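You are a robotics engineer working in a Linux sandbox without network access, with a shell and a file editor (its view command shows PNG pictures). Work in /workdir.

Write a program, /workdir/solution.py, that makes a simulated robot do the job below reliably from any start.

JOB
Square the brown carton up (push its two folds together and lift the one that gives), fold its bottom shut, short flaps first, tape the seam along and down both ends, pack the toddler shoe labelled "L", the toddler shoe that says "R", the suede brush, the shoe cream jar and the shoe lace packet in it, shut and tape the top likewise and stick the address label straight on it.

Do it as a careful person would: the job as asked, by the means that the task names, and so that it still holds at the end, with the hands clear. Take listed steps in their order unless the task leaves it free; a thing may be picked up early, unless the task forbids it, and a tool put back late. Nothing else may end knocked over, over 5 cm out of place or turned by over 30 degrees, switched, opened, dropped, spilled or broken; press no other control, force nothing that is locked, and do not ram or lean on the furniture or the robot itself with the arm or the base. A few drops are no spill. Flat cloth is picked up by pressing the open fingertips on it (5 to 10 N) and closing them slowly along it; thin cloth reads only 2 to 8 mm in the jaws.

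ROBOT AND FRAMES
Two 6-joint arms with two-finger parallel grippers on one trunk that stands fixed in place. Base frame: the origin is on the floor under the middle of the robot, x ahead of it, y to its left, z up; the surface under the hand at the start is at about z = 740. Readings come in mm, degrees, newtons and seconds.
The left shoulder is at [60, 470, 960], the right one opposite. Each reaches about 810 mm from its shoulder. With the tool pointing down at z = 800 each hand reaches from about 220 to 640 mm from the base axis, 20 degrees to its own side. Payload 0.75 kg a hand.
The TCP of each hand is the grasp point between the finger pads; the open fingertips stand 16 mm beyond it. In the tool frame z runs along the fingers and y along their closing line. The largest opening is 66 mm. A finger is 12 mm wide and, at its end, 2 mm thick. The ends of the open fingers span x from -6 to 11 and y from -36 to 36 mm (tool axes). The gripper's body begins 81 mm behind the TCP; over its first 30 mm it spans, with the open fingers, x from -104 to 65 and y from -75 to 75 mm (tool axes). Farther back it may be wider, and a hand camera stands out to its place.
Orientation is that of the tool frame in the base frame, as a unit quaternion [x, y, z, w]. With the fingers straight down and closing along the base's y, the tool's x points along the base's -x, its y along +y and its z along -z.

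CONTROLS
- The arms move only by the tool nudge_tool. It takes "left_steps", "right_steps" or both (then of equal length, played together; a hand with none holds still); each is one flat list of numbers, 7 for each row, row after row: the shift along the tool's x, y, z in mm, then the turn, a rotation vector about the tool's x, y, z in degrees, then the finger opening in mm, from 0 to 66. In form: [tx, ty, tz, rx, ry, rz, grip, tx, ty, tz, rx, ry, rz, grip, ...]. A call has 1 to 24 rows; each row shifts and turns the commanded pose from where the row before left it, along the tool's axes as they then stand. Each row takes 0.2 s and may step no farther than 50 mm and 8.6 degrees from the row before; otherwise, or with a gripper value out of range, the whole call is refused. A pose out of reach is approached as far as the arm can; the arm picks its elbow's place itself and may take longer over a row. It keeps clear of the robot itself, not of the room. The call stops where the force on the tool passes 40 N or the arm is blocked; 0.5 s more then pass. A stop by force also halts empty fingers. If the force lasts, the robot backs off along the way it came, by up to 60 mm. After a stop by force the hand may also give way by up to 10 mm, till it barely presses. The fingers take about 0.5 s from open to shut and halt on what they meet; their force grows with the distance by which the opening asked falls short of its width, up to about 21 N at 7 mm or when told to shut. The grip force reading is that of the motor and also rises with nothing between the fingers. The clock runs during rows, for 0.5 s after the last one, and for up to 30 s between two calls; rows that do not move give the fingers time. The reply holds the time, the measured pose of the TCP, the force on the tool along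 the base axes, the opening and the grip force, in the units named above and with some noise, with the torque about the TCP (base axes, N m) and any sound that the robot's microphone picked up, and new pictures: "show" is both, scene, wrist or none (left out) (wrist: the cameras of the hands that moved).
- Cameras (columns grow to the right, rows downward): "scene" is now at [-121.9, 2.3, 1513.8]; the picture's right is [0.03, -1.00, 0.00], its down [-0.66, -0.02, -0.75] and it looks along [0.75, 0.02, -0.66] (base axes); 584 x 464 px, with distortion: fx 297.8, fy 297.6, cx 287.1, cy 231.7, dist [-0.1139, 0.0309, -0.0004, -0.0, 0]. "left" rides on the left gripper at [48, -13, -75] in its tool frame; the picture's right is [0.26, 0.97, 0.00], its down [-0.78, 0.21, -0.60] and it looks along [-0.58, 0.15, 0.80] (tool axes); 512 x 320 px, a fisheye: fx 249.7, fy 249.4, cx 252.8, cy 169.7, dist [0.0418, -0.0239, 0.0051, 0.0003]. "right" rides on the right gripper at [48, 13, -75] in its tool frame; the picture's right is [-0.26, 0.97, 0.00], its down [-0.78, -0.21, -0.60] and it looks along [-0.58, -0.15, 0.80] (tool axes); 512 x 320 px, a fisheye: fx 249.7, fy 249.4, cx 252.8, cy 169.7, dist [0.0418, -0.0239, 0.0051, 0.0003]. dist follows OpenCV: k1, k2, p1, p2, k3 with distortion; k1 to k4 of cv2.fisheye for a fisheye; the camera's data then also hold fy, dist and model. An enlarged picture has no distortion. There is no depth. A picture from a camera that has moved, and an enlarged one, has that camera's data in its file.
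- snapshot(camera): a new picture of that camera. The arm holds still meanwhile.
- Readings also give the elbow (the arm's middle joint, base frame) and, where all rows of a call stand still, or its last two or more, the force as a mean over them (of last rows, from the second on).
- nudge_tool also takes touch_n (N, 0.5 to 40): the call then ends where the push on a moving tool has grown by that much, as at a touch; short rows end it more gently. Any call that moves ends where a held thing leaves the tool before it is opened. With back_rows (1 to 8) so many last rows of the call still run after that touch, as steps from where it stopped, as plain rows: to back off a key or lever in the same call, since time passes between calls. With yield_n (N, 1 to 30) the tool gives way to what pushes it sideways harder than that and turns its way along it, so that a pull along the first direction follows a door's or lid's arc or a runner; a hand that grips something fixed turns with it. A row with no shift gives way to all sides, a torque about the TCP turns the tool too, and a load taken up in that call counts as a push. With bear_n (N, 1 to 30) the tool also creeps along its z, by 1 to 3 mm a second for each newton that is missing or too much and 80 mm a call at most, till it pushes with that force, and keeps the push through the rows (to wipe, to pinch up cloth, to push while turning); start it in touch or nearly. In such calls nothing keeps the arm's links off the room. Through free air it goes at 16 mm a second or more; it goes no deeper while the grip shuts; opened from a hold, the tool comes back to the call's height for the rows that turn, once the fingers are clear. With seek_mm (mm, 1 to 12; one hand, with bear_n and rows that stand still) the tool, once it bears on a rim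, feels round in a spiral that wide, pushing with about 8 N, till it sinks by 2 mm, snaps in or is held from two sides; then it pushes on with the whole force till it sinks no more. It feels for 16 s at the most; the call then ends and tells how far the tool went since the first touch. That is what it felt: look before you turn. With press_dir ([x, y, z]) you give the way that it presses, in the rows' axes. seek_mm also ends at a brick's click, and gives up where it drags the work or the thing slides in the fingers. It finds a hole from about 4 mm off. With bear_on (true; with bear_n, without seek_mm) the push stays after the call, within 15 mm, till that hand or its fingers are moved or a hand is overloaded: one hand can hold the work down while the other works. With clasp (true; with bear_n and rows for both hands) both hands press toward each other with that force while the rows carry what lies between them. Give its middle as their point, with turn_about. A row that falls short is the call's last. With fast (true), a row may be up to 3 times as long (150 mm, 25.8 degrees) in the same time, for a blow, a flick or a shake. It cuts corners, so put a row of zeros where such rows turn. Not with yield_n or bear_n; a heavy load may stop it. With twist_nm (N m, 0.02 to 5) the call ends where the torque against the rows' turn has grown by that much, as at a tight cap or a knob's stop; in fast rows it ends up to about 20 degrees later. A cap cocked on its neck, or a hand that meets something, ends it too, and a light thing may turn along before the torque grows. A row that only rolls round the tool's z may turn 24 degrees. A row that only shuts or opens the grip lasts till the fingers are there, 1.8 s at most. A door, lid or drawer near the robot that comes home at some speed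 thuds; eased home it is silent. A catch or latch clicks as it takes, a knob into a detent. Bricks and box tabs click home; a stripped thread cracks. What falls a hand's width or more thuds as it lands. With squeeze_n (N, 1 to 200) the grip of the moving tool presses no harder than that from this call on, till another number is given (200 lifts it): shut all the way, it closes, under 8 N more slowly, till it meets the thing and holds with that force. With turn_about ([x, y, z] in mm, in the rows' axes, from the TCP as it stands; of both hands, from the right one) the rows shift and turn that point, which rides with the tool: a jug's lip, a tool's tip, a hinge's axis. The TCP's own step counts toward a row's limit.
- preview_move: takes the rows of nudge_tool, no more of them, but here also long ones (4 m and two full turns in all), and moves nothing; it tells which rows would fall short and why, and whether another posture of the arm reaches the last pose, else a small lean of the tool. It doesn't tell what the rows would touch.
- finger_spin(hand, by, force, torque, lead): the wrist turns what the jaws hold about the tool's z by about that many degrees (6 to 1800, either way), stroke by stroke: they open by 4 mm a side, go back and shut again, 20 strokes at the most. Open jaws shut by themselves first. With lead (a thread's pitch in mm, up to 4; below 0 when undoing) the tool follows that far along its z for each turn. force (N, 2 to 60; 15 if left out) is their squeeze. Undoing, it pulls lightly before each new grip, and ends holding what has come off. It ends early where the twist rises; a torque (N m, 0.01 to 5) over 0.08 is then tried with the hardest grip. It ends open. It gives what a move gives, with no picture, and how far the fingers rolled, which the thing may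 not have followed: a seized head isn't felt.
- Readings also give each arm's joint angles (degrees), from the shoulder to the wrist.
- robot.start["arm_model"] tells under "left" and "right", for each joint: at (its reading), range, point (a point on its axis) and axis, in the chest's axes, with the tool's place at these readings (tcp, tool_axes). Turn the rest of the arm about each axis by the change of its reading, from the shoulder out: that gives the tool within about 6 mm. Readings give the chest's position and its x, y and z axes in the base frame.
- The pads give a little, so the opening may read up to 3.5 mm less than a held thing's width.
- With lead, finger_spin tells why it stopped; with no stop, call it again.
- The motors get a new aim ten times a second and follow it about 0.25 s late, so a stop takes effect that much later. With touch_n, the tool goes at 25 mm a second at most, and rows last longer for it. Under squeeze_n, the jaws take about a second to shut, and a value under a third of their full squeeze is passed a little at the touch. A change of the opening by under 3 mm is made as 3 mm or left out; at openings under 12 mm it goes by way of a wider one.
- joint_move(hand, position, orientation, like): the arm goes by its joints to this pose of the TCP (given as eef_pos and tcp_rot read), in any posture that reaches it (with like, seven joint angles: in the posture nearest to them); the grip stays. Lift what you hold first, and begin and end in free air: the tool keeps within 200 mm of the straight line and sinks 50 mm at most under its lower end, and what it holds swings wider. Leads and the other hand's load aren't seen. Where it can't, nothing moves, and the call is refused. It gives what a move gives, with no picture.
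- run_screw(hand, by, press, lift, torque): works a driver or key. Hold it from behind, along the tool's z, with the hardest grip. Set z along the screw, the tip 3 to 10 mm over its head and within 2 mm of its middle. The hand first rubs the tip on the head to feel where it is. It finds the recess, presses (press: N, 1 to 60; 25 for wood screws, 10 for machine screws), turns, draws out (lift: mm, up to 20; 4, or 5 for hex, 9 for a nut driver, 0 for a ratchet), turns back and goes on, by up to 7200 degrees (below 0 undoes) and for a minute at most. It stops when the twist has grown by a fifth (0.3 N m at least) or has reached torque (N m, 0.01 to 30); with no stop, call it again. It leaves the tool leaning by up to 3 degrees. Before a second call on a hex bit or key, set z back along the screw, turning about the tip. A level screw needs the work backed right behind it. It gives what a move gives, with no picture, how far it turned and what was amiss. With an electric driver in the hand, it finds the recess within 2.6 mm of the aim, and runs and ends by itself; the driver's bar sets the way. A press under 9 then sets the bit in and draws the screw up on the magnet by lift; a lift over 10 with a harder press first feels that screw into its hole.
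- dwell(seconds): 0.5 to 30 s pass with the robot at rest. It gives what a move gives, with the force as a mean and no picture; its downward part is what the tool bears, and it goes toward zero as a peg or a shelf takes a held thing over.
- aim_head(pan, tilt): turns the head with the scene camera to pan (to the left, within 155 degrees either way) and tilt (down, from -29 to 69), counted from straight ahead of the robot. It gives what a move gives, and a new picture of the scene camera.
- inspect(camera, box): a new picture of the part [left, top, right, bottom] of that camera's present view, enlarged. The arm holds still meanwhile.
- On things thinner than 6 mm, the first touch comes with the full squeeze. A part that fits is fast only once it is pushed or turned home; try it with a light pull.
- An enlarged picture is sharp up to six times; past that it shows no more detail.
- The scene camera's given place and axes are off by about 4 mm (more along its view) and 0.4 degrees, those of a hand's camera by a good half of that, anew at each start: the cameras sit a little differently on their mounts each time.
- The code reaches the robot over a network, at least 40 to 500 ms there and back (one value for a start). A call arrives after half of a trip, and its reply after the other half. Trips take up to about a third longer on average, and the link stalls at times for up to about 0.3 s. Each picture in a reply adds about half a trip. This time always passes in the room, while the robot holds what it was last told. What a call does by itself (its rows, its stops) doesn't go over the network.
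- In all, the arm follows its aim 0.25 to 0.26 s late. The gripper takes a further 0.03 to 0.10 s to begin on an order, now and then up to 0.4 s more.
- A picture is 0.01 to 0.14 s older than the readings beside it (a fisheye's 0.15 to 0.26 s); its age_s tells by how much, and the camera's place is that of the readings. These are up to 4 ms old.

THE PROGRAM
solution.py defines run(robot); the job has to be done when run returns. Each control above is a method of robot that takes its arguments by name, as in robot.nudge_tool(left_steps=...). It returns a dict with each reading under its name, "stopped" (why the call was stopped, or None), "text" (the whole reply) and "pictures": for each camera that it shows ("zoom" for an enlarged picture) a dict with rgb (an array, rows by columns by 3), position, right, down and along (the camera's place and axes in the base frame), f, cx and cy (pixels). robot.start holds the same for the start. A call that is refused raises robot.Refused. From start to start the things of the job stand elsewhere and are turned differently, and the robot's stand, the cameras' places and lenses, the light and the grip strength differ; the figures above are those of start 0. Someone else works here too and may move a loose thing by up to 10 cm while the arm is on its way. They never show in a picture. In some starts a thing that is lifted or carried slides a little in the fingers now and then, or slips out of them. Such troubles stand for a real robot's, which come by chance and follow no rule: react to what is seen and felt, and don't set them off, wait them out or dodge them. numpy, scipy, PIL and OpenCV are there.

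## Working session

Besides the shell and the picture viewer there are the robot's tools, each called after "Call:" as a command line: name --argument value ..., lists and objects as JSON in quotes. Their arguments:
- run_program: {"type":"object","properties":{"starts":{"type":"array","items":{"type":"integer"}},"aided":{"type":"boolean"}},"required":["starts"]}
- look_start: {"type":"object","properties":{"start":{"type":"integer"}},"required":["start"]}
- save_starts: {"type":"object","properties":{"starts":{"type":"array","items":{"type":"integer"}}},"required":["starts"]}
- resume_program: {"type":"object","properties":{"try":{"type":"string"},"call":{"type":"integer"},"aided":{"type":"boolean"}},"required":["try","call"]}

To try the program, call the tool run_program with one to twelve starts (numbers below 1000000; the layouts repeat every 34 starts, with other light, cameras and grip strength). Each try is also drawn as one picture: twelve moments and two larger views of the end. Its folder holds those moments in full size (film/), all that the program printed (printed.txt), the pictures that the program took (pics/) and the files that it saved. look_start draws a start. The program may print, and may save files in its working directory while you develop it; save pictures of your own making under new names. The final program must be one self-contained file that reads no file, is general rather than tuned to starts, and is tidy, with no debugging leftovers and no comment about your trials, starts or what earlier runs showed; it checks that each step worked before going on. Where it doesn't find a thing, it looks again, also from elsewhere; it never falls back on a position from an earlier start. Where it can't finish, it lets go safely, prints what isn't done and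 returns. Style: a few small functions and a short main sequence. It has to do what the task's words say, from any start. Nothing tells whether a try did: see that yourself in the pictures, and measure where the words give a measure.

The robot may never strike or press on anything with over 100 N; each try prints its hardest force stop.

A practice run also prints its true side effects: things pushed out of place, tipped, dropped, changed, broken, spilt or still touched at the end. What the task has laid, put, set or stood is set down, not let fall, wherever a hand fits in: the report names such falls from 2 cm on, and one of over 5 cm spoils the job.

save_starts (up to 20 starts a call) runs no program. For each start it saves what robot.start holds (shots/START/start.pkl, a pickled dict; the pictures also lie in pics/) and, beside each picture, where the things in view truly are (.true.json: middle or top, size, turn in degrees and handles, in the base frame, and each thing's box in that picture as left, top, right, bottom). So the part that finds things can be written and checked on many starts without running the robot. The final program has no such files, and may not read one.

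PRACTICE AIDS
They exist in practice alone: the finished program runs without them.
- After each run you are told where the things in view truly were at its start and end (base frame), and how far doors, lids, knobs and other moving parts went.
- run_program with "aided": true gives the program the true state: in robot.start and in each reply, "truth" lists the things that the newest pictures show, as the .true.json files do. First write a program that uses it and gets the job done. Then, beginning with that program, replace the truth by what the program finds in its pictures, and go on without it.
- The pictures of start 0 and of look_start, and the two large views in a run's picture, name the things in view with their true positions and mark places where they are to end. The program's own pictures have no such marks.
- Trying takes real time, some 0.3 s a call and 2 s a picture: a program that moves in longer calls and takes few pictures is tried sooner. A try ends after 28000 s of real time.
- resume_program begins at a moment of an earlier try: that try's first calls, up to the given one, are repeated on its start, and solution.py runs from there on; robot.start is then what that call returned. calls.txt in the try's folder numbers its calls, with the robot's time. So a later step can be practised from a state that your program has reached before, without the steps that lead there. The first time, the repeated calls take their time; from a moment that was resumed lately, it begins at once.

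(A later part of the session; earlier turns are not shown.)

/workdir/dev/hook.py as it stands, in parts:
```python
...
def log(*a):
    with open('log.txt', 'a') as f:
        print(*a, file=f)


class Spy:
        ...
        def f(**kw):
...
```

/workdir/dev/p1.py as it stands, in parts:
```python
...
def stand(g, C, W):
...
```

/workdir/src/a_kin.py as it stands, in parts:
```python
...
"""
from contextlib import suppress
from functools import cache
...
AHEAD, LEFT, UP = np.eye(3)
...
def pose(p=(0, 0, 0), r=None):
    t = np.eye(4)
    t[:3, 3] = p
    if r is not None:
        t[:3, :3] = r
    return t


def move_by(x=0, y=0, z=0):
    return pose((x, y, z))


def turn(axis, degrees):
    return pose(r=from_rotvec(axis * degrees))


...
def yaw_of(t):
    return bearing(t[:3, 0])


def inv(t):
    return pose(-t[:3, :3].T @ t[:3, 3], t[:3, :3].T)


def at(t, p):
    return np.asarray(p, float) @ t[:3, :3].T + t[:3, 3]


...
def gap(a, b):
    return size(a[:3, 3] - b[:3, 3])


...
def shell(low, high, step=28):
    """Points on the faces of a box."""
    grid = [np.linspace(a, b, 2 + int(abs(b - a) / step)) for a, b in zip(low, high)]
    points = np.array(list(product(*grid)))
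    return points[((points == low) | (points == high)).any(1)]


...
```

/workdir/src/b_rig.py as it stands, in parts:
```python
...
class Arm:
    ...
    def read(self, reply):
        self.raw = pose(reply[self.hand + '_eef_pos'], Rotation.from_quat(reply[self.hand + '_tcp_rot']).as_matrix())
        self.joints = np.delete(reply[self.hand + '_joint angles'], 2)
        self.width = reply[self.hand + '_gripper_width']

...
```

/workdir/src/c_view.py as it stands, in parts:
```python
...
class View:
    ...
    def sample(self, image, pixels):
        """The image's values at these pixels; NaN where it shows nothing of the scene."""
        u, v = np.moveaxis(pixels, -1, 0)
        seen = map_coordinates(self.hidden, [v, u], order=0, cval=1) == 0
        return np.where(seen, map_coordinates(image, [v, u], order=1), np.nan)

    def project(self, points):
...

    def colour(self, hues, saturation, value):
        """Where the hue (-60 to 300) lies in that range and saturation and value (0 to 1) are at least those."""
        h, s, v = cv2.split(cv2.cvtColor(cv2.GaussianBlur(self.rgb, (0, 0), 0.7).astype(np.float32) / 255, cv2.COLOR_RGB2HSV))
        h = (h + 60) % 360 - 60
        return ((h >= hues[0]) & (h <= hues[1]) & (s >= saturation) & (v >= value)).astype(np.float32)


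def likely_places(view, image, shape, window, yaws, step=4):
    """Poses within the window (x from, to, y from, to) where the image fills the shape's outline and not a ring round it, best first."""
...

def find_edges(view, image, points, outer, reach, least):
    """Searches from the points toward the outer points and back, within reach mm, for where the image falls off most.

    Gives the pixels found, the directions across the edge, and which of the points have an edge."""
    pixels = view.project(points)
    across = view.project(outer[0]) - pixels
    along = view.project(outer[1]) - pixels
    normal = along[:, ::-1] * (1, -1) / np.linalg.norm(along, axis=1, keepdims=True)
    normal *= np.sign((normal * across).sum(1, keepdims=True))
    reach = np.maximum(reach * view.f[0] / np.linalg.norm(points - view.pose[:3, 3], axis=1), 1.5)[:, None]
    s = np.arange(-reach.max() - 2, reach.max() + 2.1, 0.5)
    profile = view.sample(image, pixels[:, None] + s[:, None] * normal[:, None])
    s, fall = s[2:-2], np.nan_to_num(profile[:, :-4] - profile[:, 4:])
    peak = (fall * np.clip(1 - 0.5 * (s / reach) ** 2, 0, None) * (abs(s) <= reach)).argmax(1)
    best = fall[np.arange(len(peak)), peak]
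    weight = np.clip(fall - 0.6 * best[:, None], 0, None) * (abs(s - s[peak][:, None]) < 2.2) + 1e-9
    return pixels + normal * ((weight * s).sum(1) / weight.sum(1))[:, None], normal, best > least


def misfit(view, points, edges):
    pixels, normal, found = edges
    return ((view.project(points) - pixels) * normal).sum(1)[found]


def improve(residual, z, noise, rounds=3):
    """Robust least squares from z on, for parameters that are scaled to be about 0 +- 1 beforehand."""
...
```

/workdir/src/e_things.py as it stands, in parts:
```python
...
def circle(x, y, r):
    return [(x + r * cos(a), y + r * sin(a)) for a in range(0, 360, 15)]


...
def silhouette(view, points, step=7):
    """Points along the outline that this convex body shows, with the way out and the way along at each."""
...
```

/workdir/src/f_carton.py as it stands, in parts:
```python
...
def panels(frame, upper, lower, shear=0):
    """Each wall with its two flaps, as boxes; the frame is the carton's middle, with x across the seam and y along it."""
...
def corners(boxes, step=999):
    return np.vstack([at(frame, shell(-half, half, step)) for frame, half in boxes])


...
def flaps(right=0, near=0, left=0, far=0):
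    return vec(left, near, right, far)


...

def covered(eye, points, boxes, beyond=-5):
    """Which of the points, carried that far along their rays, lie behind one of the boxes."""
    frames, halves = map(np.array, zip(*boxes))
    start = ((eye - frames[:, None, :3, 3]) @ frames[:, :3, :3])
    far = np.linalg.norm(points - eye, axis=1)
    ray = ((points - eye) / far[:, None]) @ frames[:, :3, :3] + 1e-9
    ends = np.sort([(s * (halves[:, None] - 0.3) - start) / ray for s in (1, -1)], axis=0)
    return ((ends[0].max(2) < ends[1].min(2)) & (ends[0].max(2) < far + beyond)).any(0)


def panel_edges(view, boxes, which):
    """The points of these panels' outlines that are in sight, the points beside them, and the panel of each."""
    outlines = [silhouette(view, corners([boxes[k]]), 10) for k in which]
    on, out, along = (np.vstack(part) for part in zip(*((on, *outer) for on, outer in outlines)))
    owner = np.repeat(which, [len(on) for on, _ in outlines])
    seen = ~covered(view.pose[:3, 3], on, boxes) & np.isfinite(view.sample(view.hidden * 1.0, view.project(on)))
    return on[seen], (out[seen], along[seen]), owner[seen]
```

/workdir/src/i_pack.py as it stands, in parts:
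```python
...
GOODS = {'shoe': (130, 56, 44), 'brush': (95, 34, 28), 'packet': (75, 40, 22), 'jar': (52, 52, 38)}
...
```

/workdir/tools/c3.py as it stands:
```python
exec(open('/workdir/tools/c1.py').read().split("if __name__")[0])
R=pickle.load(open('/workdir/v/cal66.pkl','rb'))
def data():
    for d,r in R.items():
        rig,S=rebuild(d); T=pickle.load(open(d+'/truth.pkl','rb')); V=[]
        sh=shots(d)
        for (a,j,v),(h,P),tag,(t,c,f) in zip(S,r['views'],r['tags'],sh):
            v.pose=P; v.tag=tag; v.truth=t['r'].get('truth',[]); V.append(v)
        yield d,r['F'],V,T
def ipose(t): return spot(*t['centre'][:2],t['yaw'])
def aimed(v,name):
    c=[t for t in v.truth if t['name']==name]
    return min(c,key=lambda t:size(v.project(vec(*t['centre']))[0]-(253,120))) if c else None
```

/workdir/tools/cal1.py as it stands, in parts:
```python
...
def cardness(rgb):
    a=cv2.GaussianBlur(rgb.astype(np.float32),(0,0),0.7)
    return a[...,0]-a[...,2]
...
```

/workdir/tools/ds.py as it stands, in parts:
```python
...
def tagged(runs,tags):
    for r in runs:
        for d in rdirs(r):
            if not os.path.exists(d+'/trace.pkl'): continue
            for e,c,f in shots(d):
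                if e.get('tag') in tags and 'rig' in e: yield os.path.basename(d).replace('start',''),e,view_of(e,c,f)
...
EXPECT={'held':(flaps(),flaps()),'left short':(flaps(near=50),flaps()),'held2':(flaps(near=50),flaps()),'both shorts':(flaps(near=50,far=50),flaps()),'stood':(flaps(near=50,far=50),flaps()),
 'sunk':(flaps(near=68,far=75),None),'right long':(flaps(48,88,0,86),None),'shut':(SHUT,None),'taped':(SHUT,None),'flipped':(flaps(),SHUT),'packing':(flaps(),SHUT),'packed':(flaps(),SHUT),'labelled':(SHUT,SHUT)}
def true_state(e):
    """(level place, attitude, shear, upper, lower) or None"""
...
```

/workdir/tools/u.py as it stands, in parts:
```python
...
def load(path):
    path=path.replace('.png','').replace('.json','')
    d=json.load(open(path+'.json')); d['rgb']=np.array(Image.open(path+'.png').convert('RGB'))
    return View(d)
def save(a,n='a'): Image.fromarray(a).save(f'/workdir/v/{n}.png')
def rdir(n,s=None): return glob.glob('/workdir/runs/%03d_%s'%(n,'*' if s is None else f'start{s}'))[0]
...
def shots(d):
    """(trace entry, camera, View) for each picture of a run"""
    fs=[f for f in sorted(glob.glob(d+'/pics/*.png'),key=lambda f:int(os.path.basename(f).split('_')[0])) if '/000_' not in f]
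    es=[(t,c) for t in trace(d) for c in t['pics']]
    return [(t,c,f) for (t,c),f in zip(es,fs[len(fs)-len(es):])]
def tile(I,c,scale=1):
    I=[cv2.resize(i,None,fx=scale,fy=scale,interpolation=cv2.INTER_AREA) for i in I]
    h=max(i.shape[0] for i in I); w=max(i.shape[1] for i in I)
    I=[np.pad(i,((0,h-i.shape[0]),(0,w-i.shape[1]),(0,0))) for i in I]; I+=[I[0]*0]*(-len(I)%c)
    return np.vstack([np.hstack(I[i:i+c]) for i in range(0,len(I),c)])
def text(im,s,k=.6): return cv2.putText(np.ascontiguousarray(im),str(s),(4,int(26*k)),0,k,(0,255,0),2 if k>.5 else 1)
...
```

```bash
cd /workdir && python3 - <<'E'
p='src/f_carton.py'; s=open(p).read()
s=s[:s.index("def panel_edges")]+'''def free_edges(view, boxes, which, depth):
    """The points in sight on these panels' outlines that have nothing within depth behind them, those beside them, and their panels."""
    outlines = [silhouette(view, corners([boxes[k]]), 10) for k in which]
    on, out, along = (np.vstack(part) for part in zip(*((on, *outer) for on, outer in outlines)))
    owner, eye = np.repeat(which, [len(on) for on, _ in outlines]), view.pose[:3, 3]
    across = np.cross(along - on, on - eye)
    across *= np.sign((across * (out - on)).sum(1, keepdims=True)) / np.linalg.norm(across, axis=1, keepdims=True)
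    free = ~covered(eye, on, boxes) & ~covered(eye, on + 4 * across, boxes, depth) & np.isfinite(view.sample(view.hidden * 1.0, view.project(on)))
    return on[free], (out[free], along[free]), owner[free]


class Carton:
    """Where the squared carton is on the table, which way up, and how its walls and flaps stand."""

    def __init__(self, place, attitude, upper, lower):
        self.place, self.attitude, self.upper, self.lower, self.shear = place, attitude, upper, lower, -1.0

    @property
    def frame(self):
        return self.place @ self.attitude

    def boxes(self, z=np.zeros(8)):
        frame = self.place @ move_by(*z[:2] * 20) @ turn(UP, z[2] * 8) @ self.attitude
        return panels(frame, self.upper + 3 * z[4:], self.lower, self.shear + 3 * z[3])

    def match(self, view, image, reach, depth):
        """Moves it so that its free edges lie on those of the image, and gives the share of them that do."""
        boxes = self.boxes()
        on, outer, owner = free_edges(view, boxes, range(12), depth)
        own = np.einsum('nij,nj->ni', np.array([inv(frame) for frame, _ in boxes])[owner], np.c_[on, np.ones(len(on))])
        edges = find_edges(view, image, on, outer, reach, 0.1, either=depth < 99)
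        residual = lambda z: misfit(view, np.einsum('nij,nj->ni', np.array([f for f, _ in self.boxes(z)])[owner, :3], own), edges)
        scale = view.f[0] / gap(view.pose, self.frame)
        z = improve(residual, np.zeros(8), scale * reach / 1.5, rounds=2)
        share = (np.abs(residual(z)) < 2.5 * scale).sum() / max(len(on), 40)
        self.place, self.upper, self.shear = self.place @ move_by(*z[:2] * 20) @ turn(UP, z[2] * 8), self.upper + 3 * z[4:], self.shear + 3 * z[3]
        return share

    def find_flap(self, view, image, k):
        """Sets an upper flap at the angle that the image's edges bear out best; the one expected has a start."""
        def support(angle):
            self.upper[k] = angle
            on, outer, _ = free_edges(view, self.boxes(), [3 * k + 1], 12)
            found = find_edges(view, image, on, outer, 2, 0.1, either=True)[2] if len(on) else []
            return np.sum(found) - 0.5 * len(on) - min(abs(angle - expected) / 4, 7)
        expected, self.upper = self.upper[k], self.upper.copy()
        self.upper[k] = max([expected, *range(-9, 94, 3)], key=support)

    def find(self, view, reach):
        """Fits it to the view, within reach of where it was, and gives the share of its edges that agree."""
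        brown, light = cardness(view), np.log(cv2.GaussianBlur(view.rgb[..., 0] + np.float32(25), (0, 0), 1))
        x, y = self.place[:2, 3]
        shape = [at(inv(self.place), corners([part])) for part in self.boxes()]
        turns = yaw_of(self.place) + np.arange(-reach // 12, reach // 12 + 1) * 3
        self.place = likely_places(view, brown, shape, (x - reach, x + reach, y - reach, y + reach), turns, 5)[0][1]
        for reach in (12, 6):
            self.match(view, brown, reach, 999)
        for k in (0, 2, 1, 3):
            self.find_flap(view, light + brown / 2, k)
        return [self.match(view, light + brown / 2, reach, 12) for reach in (4, 2.5)][-1]
'''
open(p,'w').write(s)
p='src/c_view.py'; s=open(p).read()
s=s.replace("def find_edges(view, image, points, outer, reach, least):","def find_edges(view, image, points, outer, reach, least, either=False):")
s=s.replace("for where the image falls off most.","for where the image falls off most, or changes either way.")
s=s.replace("""    peak = (fall * np.clip""","""    fall = abs(fall) if either else fall
    peak = (fall * np.clip""")
s=s.replace('''    def colour(self, hues, saturation, value):
        """Where the hue (-60 to 300) lies in that range and saturation and value (0 to 1) are at least those."""''','''    def colour(self, hues, saturation, value, ramp=1e-3):
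        """Where the hue (-60 to 300) lies in that range and saturation and value (0 to 1) are at least those."""''')
s=s.replace("return ((h >= hues[0]) & (h <= hues[1]) & (s >= saturation) & (v >= value)).astype(np.float32)","return np.clip((s - saturation) / ramp, 0, 1) * ((h >= hues[0]) & (h <= hues[1]) & (v >= value))")
open(p,'w').write(s)
p='src/f_carton.py'; s=open(p).read()
s=s.replace("def covered(",'''def cardness(view):
    return cv2.GaussianBlur(view.colour((18, 52), 0.18, 0.1, 0.2), (0, 0), 0.8)


def covered(''')
open(p,'w').write(s)
E
cat > tools/c8.py <<'E'
exec(open('/workdir/tools/ds.py').read())
rng=np.random.default_rng(int(os.environ.get('SEED',0))); E=[]; bad=[]; R=int(os.environ.get('R',40))
for n,e,v in tagged(map(int,sys.argv[1].split(',')),sys.argv[2].split(',') if len(sys.argv)>2 else [t for t in EXPECT if t!='packing']):
    st=true_state(e)
    if not st: continue
    P,A,sh,up,lo=st
    if sh<-20: continue
    c=Carton(P@move_by(*rng.uniform(-.7,.7,2)*R)@turn(UP,rng.uniform(-1,1)*R/5),A,EXPECT[e['tag']][0],lo); t0=time.time()
    share=c.find(v,R); d=inv(P)@c.place; err=np.r_[d[:2,3],yaw_of(d),c.shear-sh,c.upper-up]; E.append(np.r_[err,share,time.time()-t0])
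    if np.nanmax(abs(err)/(4,4,1.5,1.5,8,8,8,8))>1 or share<.55:
        print(n,e['tag'],int(A[2,3]),err,'%.2f'%share); im=v.rgb.copy()
        for p in v.project(free_edges(v,c.boxes(),range(12),12)[0]): cv2.circle(im,(int(p[0]*16),int(p[1]*16)),24,(0,255,0),-1,shift=4)
        bad.append(text(im,n+e['tag']))
E=np.array(E); np.set_printoptions(precision=2); print(len(E),'mean',np.nanmean(E,0),'\nstd',np.nanstd(E,0),'min share',E[:,8].min())
if bad: save(tile(bad[:8],4,.65))
E
python3 tools/c8.py 73,76
```

```text
073_6 left short 88 [-0.2  4.6 -0.4 -0.3 -1.   0.1  nan  0.4] 0.98
073_6 held2 88 [-1.2  4.4 -0.4 -0.3 -1.6  2.3  nan  0.5] 0.94
073_6 held2 88 [-1.   4.4 -0.4 -0.4 -1.5  1.1  nan  0.7] 0.96
073_6 stood 137 [ 2.3  4.2  0.2 -0.5  2.4  4.4 -2.  -1.4] 0.69
073_6 sunk 137 [ 2.4  4.5 -0.2 -0.8  2.3 -5.6 -2.1  0.7] 0.78
073_6 right long 137 [ 3.4  5.   0.6 -0.6  2.5 -1.7 42.7  1.7] 0.78
073_12 sunk 137 [ 0.6  1.9  0.  -0.6  1.3 -8.2 -1.   0.9] 0.81
073_12 shut 137 [  1.1   1.3  -0.5  -0.3   0.4   0.   -4.5 -11.2] 0.82
073_12 taped 52 [  2.1  -0.2  -0.4  -0.6  -3.6  -5.3  -4.4 -13. ] 0.93
076_6 held 88 [-0.1  4.1 -0.4 -0.2 -1.3 -1.1  nan  0.7] 0.98
076_6 left short 88 [ 0.1  4.2 -0.4 -0.3 -0.8  1.   nan  0.4] 1.00
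076_6 held2 88 [-0.3  4.2 -0.5 -0.4 -1.3  0.1  nan  0.4] 0.95
076_6 both shorts 88 [ 0.8  4.4 -0.5 -0.2 -2.7 -0.1  nan -1. ] 0.95
076_6 sunk 137 [ 3.   4.4  0.4 -0.6  2.2 -6.2 -2.4  1.3] 0.77
076_6 right long 137 [ 3.3  4.2 -0.  -0.9  1.4 -1.3 43.   2. ] 0.75
076_6 shut 137 [ 2.4  5.2  0.3 -0.7  2.1  0.  -3.6 -4.5] 0.82
076_17 stood 137 [ 0.3  4.1  0.4 -0.5  1.1  1.4 -2.2 -1. ] 0.69
076_17 right long 137 [-0.1  4.1  0.1 -0.7  0.5 -1.1 -2.5  0.6] 0.73
076_27 shut 137 [-0.   0.7  0.  -0.3  0.2  0.  -4.4 -9.9] 0.83
70 mean [ 1.03  1.85 -0.1  -0.27 -0.66 -0.85  0.23 -0.82  0.88  0.39] 
std [ 1.2   1.9   0.34  0.27  1.88  2.31 11.32  2.85  0.1   0.02] min share 0.6277602523659306
```

```bash
cd /workdir && sed -i 's|(4,4,1.5,1.5,8,8,8,8)|(6,6,1.5,1.5,9,9,9,14)|' tools/c8.py && python3 tools/c8.py 73,76 "right long"
```

```text
073_6 right long 137 [ 3.4  5.   0.6 -0.6  2.5 -1.7 42.8  1.7] 0.78
076_6 right long 137 [ 3.5  4.  -0.  -0.9  1.4 -1.2 43.3  2.1] 0.76
7 mean [ 1.16  2.34  0.06 -0.52  1.08 -1.45  9.64  1.44  0.78  0.39] 
std [ 1.56  2.07  0.43  0.18  0.77  0.54 21.12  0.45  0.08  0.01] min share 0.6992753623188406
```

View /workdir/v/a.png

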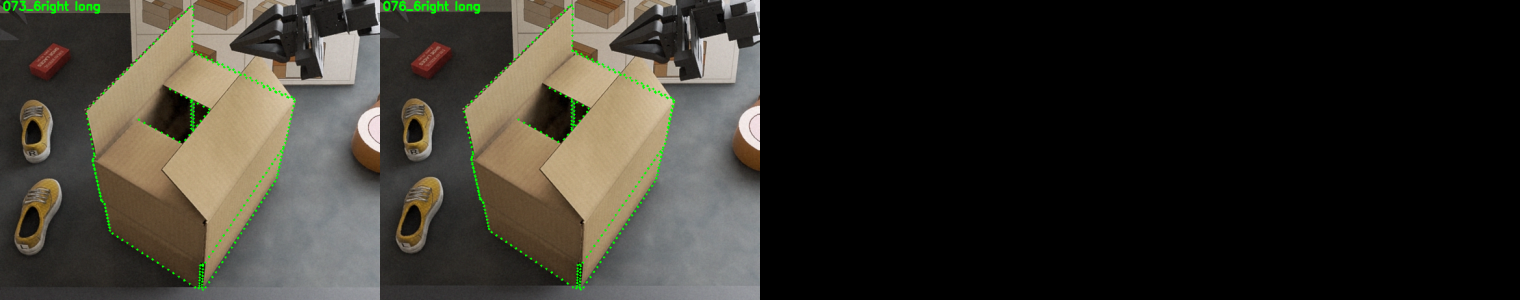

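```bash
cd /workdir && sed -i 's|found = find_edges(view, image, on, outer, 2, 0.1, either=True)\[2\]|found = find_edges(view, image, on, outer, 2, 0.07, either=True)[2]|; s|np.sum(found) - 0.5 \* len(on) - min(abs(angle - expected) / 4, 7)|np.sum(found) - 0.4 * len(on) - min(abs(angle - expected) / 3, 6)|' src/f_carton.py && sed -i "s|EXPECT\[e\['tag'\]\]\[0\],lo)|EXPECT[NEXT.get(e['tag'],e['tag'])][0],lo)|; s|^rng=|NEXT={'held':'left short','held2':'both shorts','stood':'sunk','sunk':'right long','right long':'shut','packed':'sunk'} if os.environ.get('WRONG') else {}\nrng=|" tools/c8.py && (python3 tools/c8.py 68,69,70,71,73,76 > /tmp/o1 &) ; WRONG=1 python3 tools/c8.py 70,73,76 "held,held2,stood,sunk,right long,packed"; sleep 25; cat /tmp/o1
```

```text
070_12 held 88 [ 2.8 10.4  0.3 -3.2 -1.   2.2  nan -7. ] 0.81
070_12 stood 137 [ 0.8  2.1  0.1 -0.6  1.1  9.4 -1.3 -0. ] 0.77
070_12 sunk 137 [ 22.7   5.  -15.1   0.8   4.1  35.3  94.1  -2.4] 0.22
070_17 held2 88 [ -0.6 -10.   -0.8   3.4  -2.1  -5.9   nan   8.6] 0.76
070_17 stood 137 [ 4.6 -0.9 -1.  -0.2  5.   4.3 95.7 -0.4] 0.53
070_17 sunk 137 [ 2.3 -0.1 -0.  -0.1  3.9 38.7 -5.2  1. ] 0.67
073_6 stood 137 [ 2.2  4.4  0.2 -0.5  2.4 10.4 -2.  -1.4] 0.68
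073_6 right long 137 [ 3.6  4.4  0.6 -0.5  2.1 -1.  43.1  2.1] 0.80
073_12 sunk 137 [ 0.6  2.   0.1 -0.6  1.3 -9.1 -1.   1.1] 0.81
073_12 right long 137 [ 0.   2.4  0.5 -0.3 92.9  1.  -3.9  3.3] 0.72
073_12 sunk 52 [ 1.6 -1.4 -0.3 -0.3  0.7 -5.4 -1.2 14.1] 0.78
073_17 held2 88 [-1.  -4.8  0.1  2.  -2.3 -3.4  nan  5.7] 0.78
073_17 stood 137 [ 2.  -0.4 -0.9 -0.   3.3 20.5 -4.7 -0.5] 0.60
073_17 sunk 137 [  0.1   1.8   0.   -0.1   1.8 -62.7  -1.    2. ] 0.69
076_6 held 88 [ 0.   7.3 -0.6 -1.3 -1.1 -0.1  nan -0.2] 0.93
076_6 stood 137 [ 2.9  4.4 -0.3 -0.7  1.6 12.2 -1.6 -1.5] 0.71
076_6 sunk 137 [  3.    4.3   0.3  -0.6   2.2 -10.7  -2.8   1.3] 0.79
076_17 held2 88 [ -0.7 -10.4   0.1   3.6  -2.1  -5.9   nan   8.5] 0.80
076_17 sunk 137 [  0.3   3.5   0.4  -0.4   1.4 -12.3  -0.8   1.4] 0.77
076_27 sunk 137 [  0.5  -1.   -0.2  -0.3   1.8 -11.9  -0.3   0.2] 0.78
53 mean [ 1.42  1.37 -0.4  -0.12  1.67 -0.05  7.03  0.71  0.82  0.41] 
std [ 3.23  3.38  2.07  0.94 12.92 12.67 27.45  3.14  0.14  0.02] min share 0.2222222222222222
068_12 held2 88 [  3.1   0.5  -0.    0.3  -1.6  -0.9   0.9 -37.2] 0.86
068_12 held2 88 [  3.4   0.8   0.1  -0.2  -1.3  -1.2   0.4 -38.1] 0.92
068_12 sunk 137 [ 1.9  1.7  0.5 -1.2  1.9 18.6 -1.8  1.2] 0.87
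068_27 held2 88 [  2.7  11.    0.   -0.5  -1.6   7.5  -0.1 -42.2] 0.50
068_27 held2 88 [  3.2  11.7   0.3  -0.9  -1.1   5.4  -0.8 -42.6] 0.54
068_27 both shorts 88 [  2.7   0.1   0.1  -0.1  -4.2  -1.4   nan -34.8] 0.95
068_27 stood 137 [ 0.6 -1.7  0.2  0.1  1.6  9.2 -2.2  2.2] 0.82
068_29 held2 88 [  1.6   2.1   0.6   0.   -2.3  -2.    1.  -38. ] 0.88
068_29 stood 137 [ 2.1  2.7  0.4 -0.2  2.3 11.  -0.9  0.6] 0.71
070_12 held 88 [ 3.  10.3  0.3 -3.1 -0.7  1.1  nan -7. ] 0.79
070_12 sunk 137 [ 4.3  1.5  3.  -1.6  1.2 10.6 -0.  -0.1] 0.57
070_17 stood 137 [ 3.8 -1.6 -1.1  0.1  4.4 -0.3 95.2  0.3] 0.52
070_17 sunk 137 [ 2.1  0.6 -0.3 -0.3  3.6 37.9 -5.2  0.9] 0.67
073_12 shut 137 [  0.7   2.1  -0.4  -0.6   0.3   0.  -46.9  -5.4] 0.81
073_12 shut 52 [  0.8  -0.9  -0.1  -0.1  -2.4   0.  -39.  -49.2] 0.82
073_12 taped 52 [  2.   -0.4  -0.4  -0.6  -3.6  -5.3  -3.9 -14.1] 0.91
112 mean [ 1.24  1.97 -0.05 -0.29 -0.57  0.04 -2.03 -3.1   0.86  0.4 ] 
std [ 1.28  2.36  0.47  0.41  1.9   4.9  15.96 10.    0.11  0.02] min share 0.5025380710659898
```

```bash
cd /workdir && python3 - <<'E'
p='src/f_carton.py'; s=open(p).read()
a=s.index("    def find_flap"); 
s=s[:a]+'''    def find_flap(self, view, brown, light, k, expected):
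        """Sets an upper flap at the angle that its edges, and its face against the background, bear out best."""
        def support(angle):
            self.upper[k] = angle
            boxes = self.boxes()
            on, outer, _ = free_edges(view, boxes, [3 * k + 1], 12)
            frame, half = boxes.pop(3 * k + 1)
            face = at(frame, shell(-half * (0, 0.96, 0.9), half * (0, 0.96, 0.9), 10))
            face = face[~covered(view.pose[:3, 3], face, boxes, 999)]
            edges = np.sum(find_edges(view, light, on, outer, 2, 0.07, either=True)[2] - 0.4) if len(on) else 0
            return edges + np.nansum(view.sample(brown, view.project(face)) - 0.5) - min(abs(angle - expected) / 3, 6)
        self.upper[k] = max([expected, *range(-9, 94, 4)], key=support)

    def find(self, view, reach):
        """Fits it to the view, within reach of where it was, and gives the share of its edges that agree."""
        brown, expected, self.upper = cardness(view), self.upper, self.upper.copy()
        light = np.log(cv2.GaussianBlur(view.rgb[..., 0] + np.float32(25), (0, 0), 1)) + brown / 2
        x, y = self.place[:2, 3]
        shape = [at(inv(self.place), corners([part])) for part in self.boxes()]
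        turns = yaw_of(self.place) + np.arange(-reach // 12, reach // 12 + 1) * 3
        self.place = likely_places(view, brown, shape, (x - reach, x + reach, y - reach, y + reach), turns, 5)[0][1]
        for reaches in ((16, 12, 6), (12, 6)):
            for reach in reaches:
                self.match(view, brown, reach, 999)
            for k in (0, 2, 1, 3):
                self.find_flap(view, brown, light, k, expected[k])
            share = [self.match(view, light, reach, 12) for reach in (4, 2.5)][-1]
        return share
'''
open(p,'w').write(s)
E
(python3 tools/c8.py 69,70,71,73,76 > /tmp/o1 &) ; WRONG=1 python3 tools/c8.py 70,73,76 "held,held2,stood,sunk,right long,packed"; sleep 45; cat /tmp/o1
```

```text
070_12 held 88 [ 2.8  9.4  0.1 -2.7 -1.1  2.1  nan -2.6] 0.80
070_12 stood 137 [ 0.9  1.9 -0.  -0.5  2.3  9.4 -1.7 -1.3] 0.77
070_12 sunk 137 [ 20.3   7.6 -13.2   1.3  14.4  35.9   1.   -3.5] 0.23
070_17 stood 137 [ 5.  -1.4 -0.8 -0.1  5.4 21.1 -6.7 -0. ] 0.48
070_17 sunk 137 [ 2.2  0.1 -0.2 -0.2  3.7 38.6 -5.2  1. ] 0.67
073_6 stood 137 [ 2.6  3.7  0.1 -0.4  2.5 10.3 -2.9 -1.3] 0.71
073_6 sunk 137 [ 2.5  4.  -0.2 -0.6  2.4 -9.1 -2.8  0.9] 0.78
073_6 right long 137 [ 3.5  4.6  0.6 -0.6  2.6 -1.2 42.9  2. ] 0.78
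073_12 right long 137 [  0.1   2.9   0.4  -0.7   0.5 -97.2  -3.3   0.9] 0.69
073_12 sunk 52 [  1.6  -1.8  -0.3  -0.1   0.8 -13.5  -0.9  16.7] 0.77
073_17 stood 137 [ 2.  -0.5 -0.9 -0.   3.3 20.7 -4.6 -0.5] 0.60
073_17 sunk 137 [ -0.2   2.4   0.   -0.2   1.7 -52.   -1.    1.6] 0.70
073_17 right long 137 [  0.2   0.9  -0.7  -0.1   1.  -86.  -48.1   2.4] 0.53
076_6 stood 137 [ 3.   4.3 -0.3 -0.7  2.1 12.5 -2.5 -1.5] 0.71
076_6 sunk 137 [ 2.8  5.   0.3 -0.7  2.3 13.9 -2.7  0.9] 0.76
076_6 right long 137 [ 3.6  3.6 -0.1 -0.7  2.3 -1.  43.2  2.4] 0.77
076_17 stood 137 [ 0.4  4.2  0.3 -0.5  1.2  9.4 -2.5  0.2] 0.69
076_27 sunk 137 [  0.5  -1.1  -0.2  -0.3   1.8 -10.7  -4.4   0.3] 0.73
076_27 right long 137 [  0.4   0.9   0.5  -0.6   1.5 -97.4  -3.4   1.5] 0.68
53 mean [ 1.41  1.9  -0.37 -0.28  0.19 -4.1  -0.83  0.41  0.83  0.9 ] 
std [ 2.92  2.27  1.82  0.48  2.82 25.21 15.77  2.6   0.15  0.05] min share 0.22818791946308725
```

```bash
cd /workdir && cat /tmp/o1
```

```text
070_12 held 88 [ 2.9 10.5  0.3 -3.2 -0.8  0.8  nan -7.1] 0.78
070_12 sunk 137 [ 2.4  1.2 -0.3 -1.   1.5 12.5 -2.3  0.3] 0.75
070_17 stood 137 [ 5.8 -2.  -0.7 -0.1  5.8 -0.6 -7.3  0.4] 0.48
070_17 sunk 137 [ 2.2  0.2 -0.2 -0.2  3.7 38.5 -5.2  1. ] 0.68
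071_6 right long 137 [ 3.   5.4  0.6 -0.8  2.2 -1.6 44.1  1.8] 0.75
073_6 right long 137 [ 3.3  5.1  0.6 -0.6  2.5 -1.7 42.6  1.6] 0.77
073_6 shut 137 [  2.3   4.8  -0.   -0.7   1.4   0.   -0.3 -47.1] 0.75
073_12 held2 88 [ 1.1  0.4 -0.3 -1.6 -2.2 -2.4  nan  0.7] 0.90
073_12 right long 137 [  0.1   3.    0.4  -0.7   0.5 -97.9  -3.3   0.6] 0.70
073_17 right long 137 [  0.2   1.   -0.7  -0.1   1.1 -86.  -48.1   2.1] 0.53
076_6 right long 137 [ 3.3  4.3 -0.  -0.9  2.1 -1.5 42.8  1.9] 0.74
076_6 shut 137 [  2.4   5.1   0.3  -0.6 -71.6   0.   -1.8  -1.6] 0.72
076_17 shut 137 [ -0.5   3.5   0.4  -0.3   1.3 -79.   -3.   -6.4] 0.74
076_27 right long 137 [  0.4   0.9   0.5  -0.6   1.5 -97.3  -3.3   1.2] 0.67
076_27 shut 137 [  0.1   0.7   0.   -0.4   0.5 -99.6 -44.6  -7.1] 0.70
93 mean [ 1.12  2.02 -0.11 -0.32 -1.31 -5.18 -1.52 -1.02  0.87  0.99] 
std [ 1.29  2.09  0.35  0.43  7.64 21.42 16.14  5.38  0.12  0.16] min share 0.4818181818181818
```

```bash
cd /workdir && python3 - <<'E'
p='src/f_carton.py'; s=open(p).read()
a=s.index("    def find_flap"); 
s=s[:a]+'''    def find(self, view, reach):
        """Fits it to the view, within reach of where it was, and notes how well its edges agree: 1 at best."""
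        brown = cardness(view)
        light = np.log(cv2.GaussianBlur(view.rgb[..., 0] + np.float32(25), (0, 0), 1)) + brown / 2
        x, y = self.place[:2, 3]
        shape = [at(inv(self.place), corners([part])) for part in self.boxes()]
        turns = yaw_of(self.place) + np.arange(-reach // 12, reach // 12 + 1) * 3
        self.place = likely_places(view, brown, shape, (x - reach, x + reach, y - reach, y + reach), turns, 5)[0][1]
        for reach in (16, 12, 8):
            self.match(view, brown, reach, 999)
        inner = [self.match(view, light, reach, 12) for reach in (8, 5, 3, 2)][-1]
        self.agreement = (inner + Carton.match(copy(self), view, brown, 4, 999)) / 2
        return self
'''
s=s.replace("def free_edges(view, boxes, which, depth):","def free_edges(view, boxes, depth):").replace("for k in which]","for part in boxes]").replace("corners([boxes[k]])","corners([part])").replace("np.repeat(which, ","np.repeat(range(len(boxes)), ").replace("free_edges(view, boxes, range(12), depth)","free_edges(view, boxes, depth)").replace("on these panels' outlines","on the panels' outlines")
open(p,'w').write(s)
E
sed -i 's/^from contextlib import suppress/from contextlib import suppress\nfrom copy import copy/' src/a_kin.py
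cat > tools/c8.py <<'E'
exec(open('/workdir/tools/ds.py').read())
NEXT={'held':'left short','held2':'both shorts','stood':'sunk','sunk':'right long','right long':'shut','packed':'sunk'}
PREV={'left short':'held','both shorts':'held2','sunk':'stood','right long':'sunk','shut':'right long','taped':'loose'}; EXPECT['loose']=(flaps(47,85,47,85),None)
rng=np.random.default_rng(int(os.environ.get('SEED',0))); E=[]; bad=[]; R=int(os.environ.get('R',40)); M={}
for n,e,v in tagged(map(int,sys.argv[1].split(',')),sys.argv[2].split(',') if len(sys.argv)>2 else [t for t in EXPECT if t!='packing']):
    st=true_state(e); tag=e['tag']
    if not st: continue
    P,A,sh,up,lo=st
    if sh<-20: continue
    G=P@move_by(*rng.uniform(-.7,.7,2)*R)@turn(UP,rng.uniform(-1,1)*R/5); t0=time.time()
    fit=lambda t:Carton(G,A,EXPECT['packed' if t=='stood' and A[2,3]<60 else t][0],lo).find(v,R)
    c=fit(tag); d=inv(P)@c.place; err=np.r_[d[:2,3],yaw_of(d),c.shear-sh,c.upper-up]; E.append(np.r_[err,c.agreement,time.time()-t0])
    for D in (PREV,NEXT):
        if tag in D and not os.environ.get('FAST'): M.setdefault((tag,D[tag]),[]).append(round(100*(c.agreement-fit(D[tag]).agreement)))
    if np.nanmax(abs(err[:4])/(6,6,1.5,1.5))>1 or c.agreement<.55:
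        print(n,tag,int(A[2,3]),err,'%.2f'%c.agreement); im=v.rgb.copy()
        for p in v.project(free_edges(v,c.boxes(),12)[0]): cv2.circle(im,(int(p[0]*16),int(p[1]*16)),24,(0,255,0),-1,shift=4)
        bad.append(text(im,n+tag))
for k in M: print(k,M[k])
E=np.array(E); np.set_printoptions(precision=2); print(len(E),'mean',np.nanmean(E,0),'\nstd',np.nanstd(E,0),'min share',E[:,8].min())
if bad: save(tile(bad[:8],4,.65))
E
python3 tools/c8.py 70,71,73,76
```

```text
070_17 stood 137 [ 4.1 -3.7 -0.8  0.7  4.8 -1.6  8.1  0.1] 0.54
073_12 held2 88 [ 1.2  0.5 -0.4 -1.6 -2.2 -2.2  nan -0.5] 0.84
('held', 'left short') [8, 13, 11, 13, 11, 12, 7, 12, 15, 12, 13, 13, 7]
('left short', 'held') [9, 12, 8, 9, 10, 10, 8, 7, 10, 8, 7]
('held2', 'both shorts') [4, 12, 12, 11, 10, 11, 3, 5, 12, 6, 13, 15, 11, 11, 12, 11, 13, 6, 10]
('both shorts', 'held2') [2, 2, 7, 8, 1, 3, 7, 7, 1, 7, 3]
('stood', 'sunk') [2, 2, -1, 1, 2, 2, 2, 1, 2]
('sunk', 'stood') [-2, -4, 3, 2, 2, 14, 0, 1, 1, 1]
('sunk', 'right long') [10, 2, 7, 7, 12, 17, 5, 6, 9, 8]
('right long', 'sunk') [15, 16, 16, 20, 16, 17, 17, 16]
('right long', 'shut') [20, 22, 17, 29, 25, 21, 23, 21]
('shut', 'right long') [53, 20, 20, 25, 19, 40, 20, 22]
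('taped', 'loose') [20, 21]
('packed', 'sunk') [19]
93 mean [ 1.05  1.91 -0.09 -0.28 -0.57 -0.55 -2.63 -0.85  0.87  0.28] 
std [1.27 1.98 0.37 0.31 1.93 3.42 2.37 4.84 0.08 0.02] min share 0.536043930365697
```

```bash
cd /workdir && cat tools/c6.py; python3 - <<'E'
exec(open('/workdir/tools/u.py').read())
S=shots(rdir(73,12))
I=[text(load(f).rgb,e['tag']) for e,c,f in S if e.get('tag') in GOODS]
save(tile(I,3,0.9)); print(len(I))
E
```

```text
exec(open('/workdir/tools/c3.py').read())
N={'gun':'red tape gun','label':'address label','shoe':'toddler shoe','brush':'suede brush','jar':'shoe cream jar','packet':'shoe lace packet'}
from collections import defaultdict
A=defaultdict(list); I=[]; J=[]; Z=len(sys.argv)>1
for d,F,V,T in data():
    T=T+[t for v in V for t in v.truth if t['name']=='red tape gun'][:1]+[t for t in things(d.split('start')[1]).values() if t['name']=='red tape gun']
    for v in V[:4]: v.hide(at(F,prism(oblong(274,410,0,-85),0,14)))
    B=find_placard(V[0]); print(d[-7:],'placard',B[:2,3],round(yaw_of(B)),end='; ')
    for v in V[:4]: v.hide(at(B,shell((10,-205,10),(60,205,290),300)))
    for k,name in N.items():
        v=V[0] if not Z else V[3] if k in('gun','label') else V[2]
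        LOG.clear(); t0=time.time()
        P=find(v,k,(300,700,-650,-100) if k in('gun','label') else (250,850,0,650))[:1+(k=='shoe')]
        ts=[ipose(t)@turn(UP,90*(k=='label')) for t in T if t['name']==name][:1+(k=='shoe')]
        for _,fill,share,hd,p in LOG: A[k,bool(min(gap(p,t) for t in ts)<20)].append((fill,share,hd))
        for t in ts:
            e=min(P,key=lambda p:gap(p,t)) if P else None
            if e is None or gap(e,t)>10 or (k!='jar' and abs(wrap(yaw_of(e)-yaw_of(t),360 if k=='shoe' else 180))>7):
                print(d[-7:],k,t[:2,3],'MISS' if e is None else ((e-t)[:2,3],round(wrap(yaw_of(e)-yaw_of(t)))),[('%.2f %.2f'%l[1:3],int(gap(l[4],t))) for l in LOG])
                u=v.project(t[:3,3]+UP*20)[0].astype(int); r=70 if Z else 28; c=lambda im:cv2.resize(cv2.getRectSubPix(im,(2*r,2*r),(float(u[0]),float(u[1]))),(140,140))
                J.append(np.vstack([c(v.rgb),c(cv2.cvtColor((likeness(v,k,t[:3,3])[0]*255).clip(0,255).astype(np.uint8),cv2.COLOR_GRAY2RGB))]))
        for p in P:
            for part in SHAPES[k]: v.hide(at(p,part))
    im=V[0].rgb.copy(); im[V[0].hidden>0]//=2
    I.append(text(V[0].flat(im,move_by(z=740),np.arange(1000,400,-4.),np.arange(700,-700,-4.)),d[-2:]))
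np.set_printoptions(precision=2)
for k in sorted(A): a=np.array(A[k]); print(k,len(a),a.min(0),np.median(a,0),a.max(0))
save(tile(I,3),'b'); save(tile(J,8))
5
```

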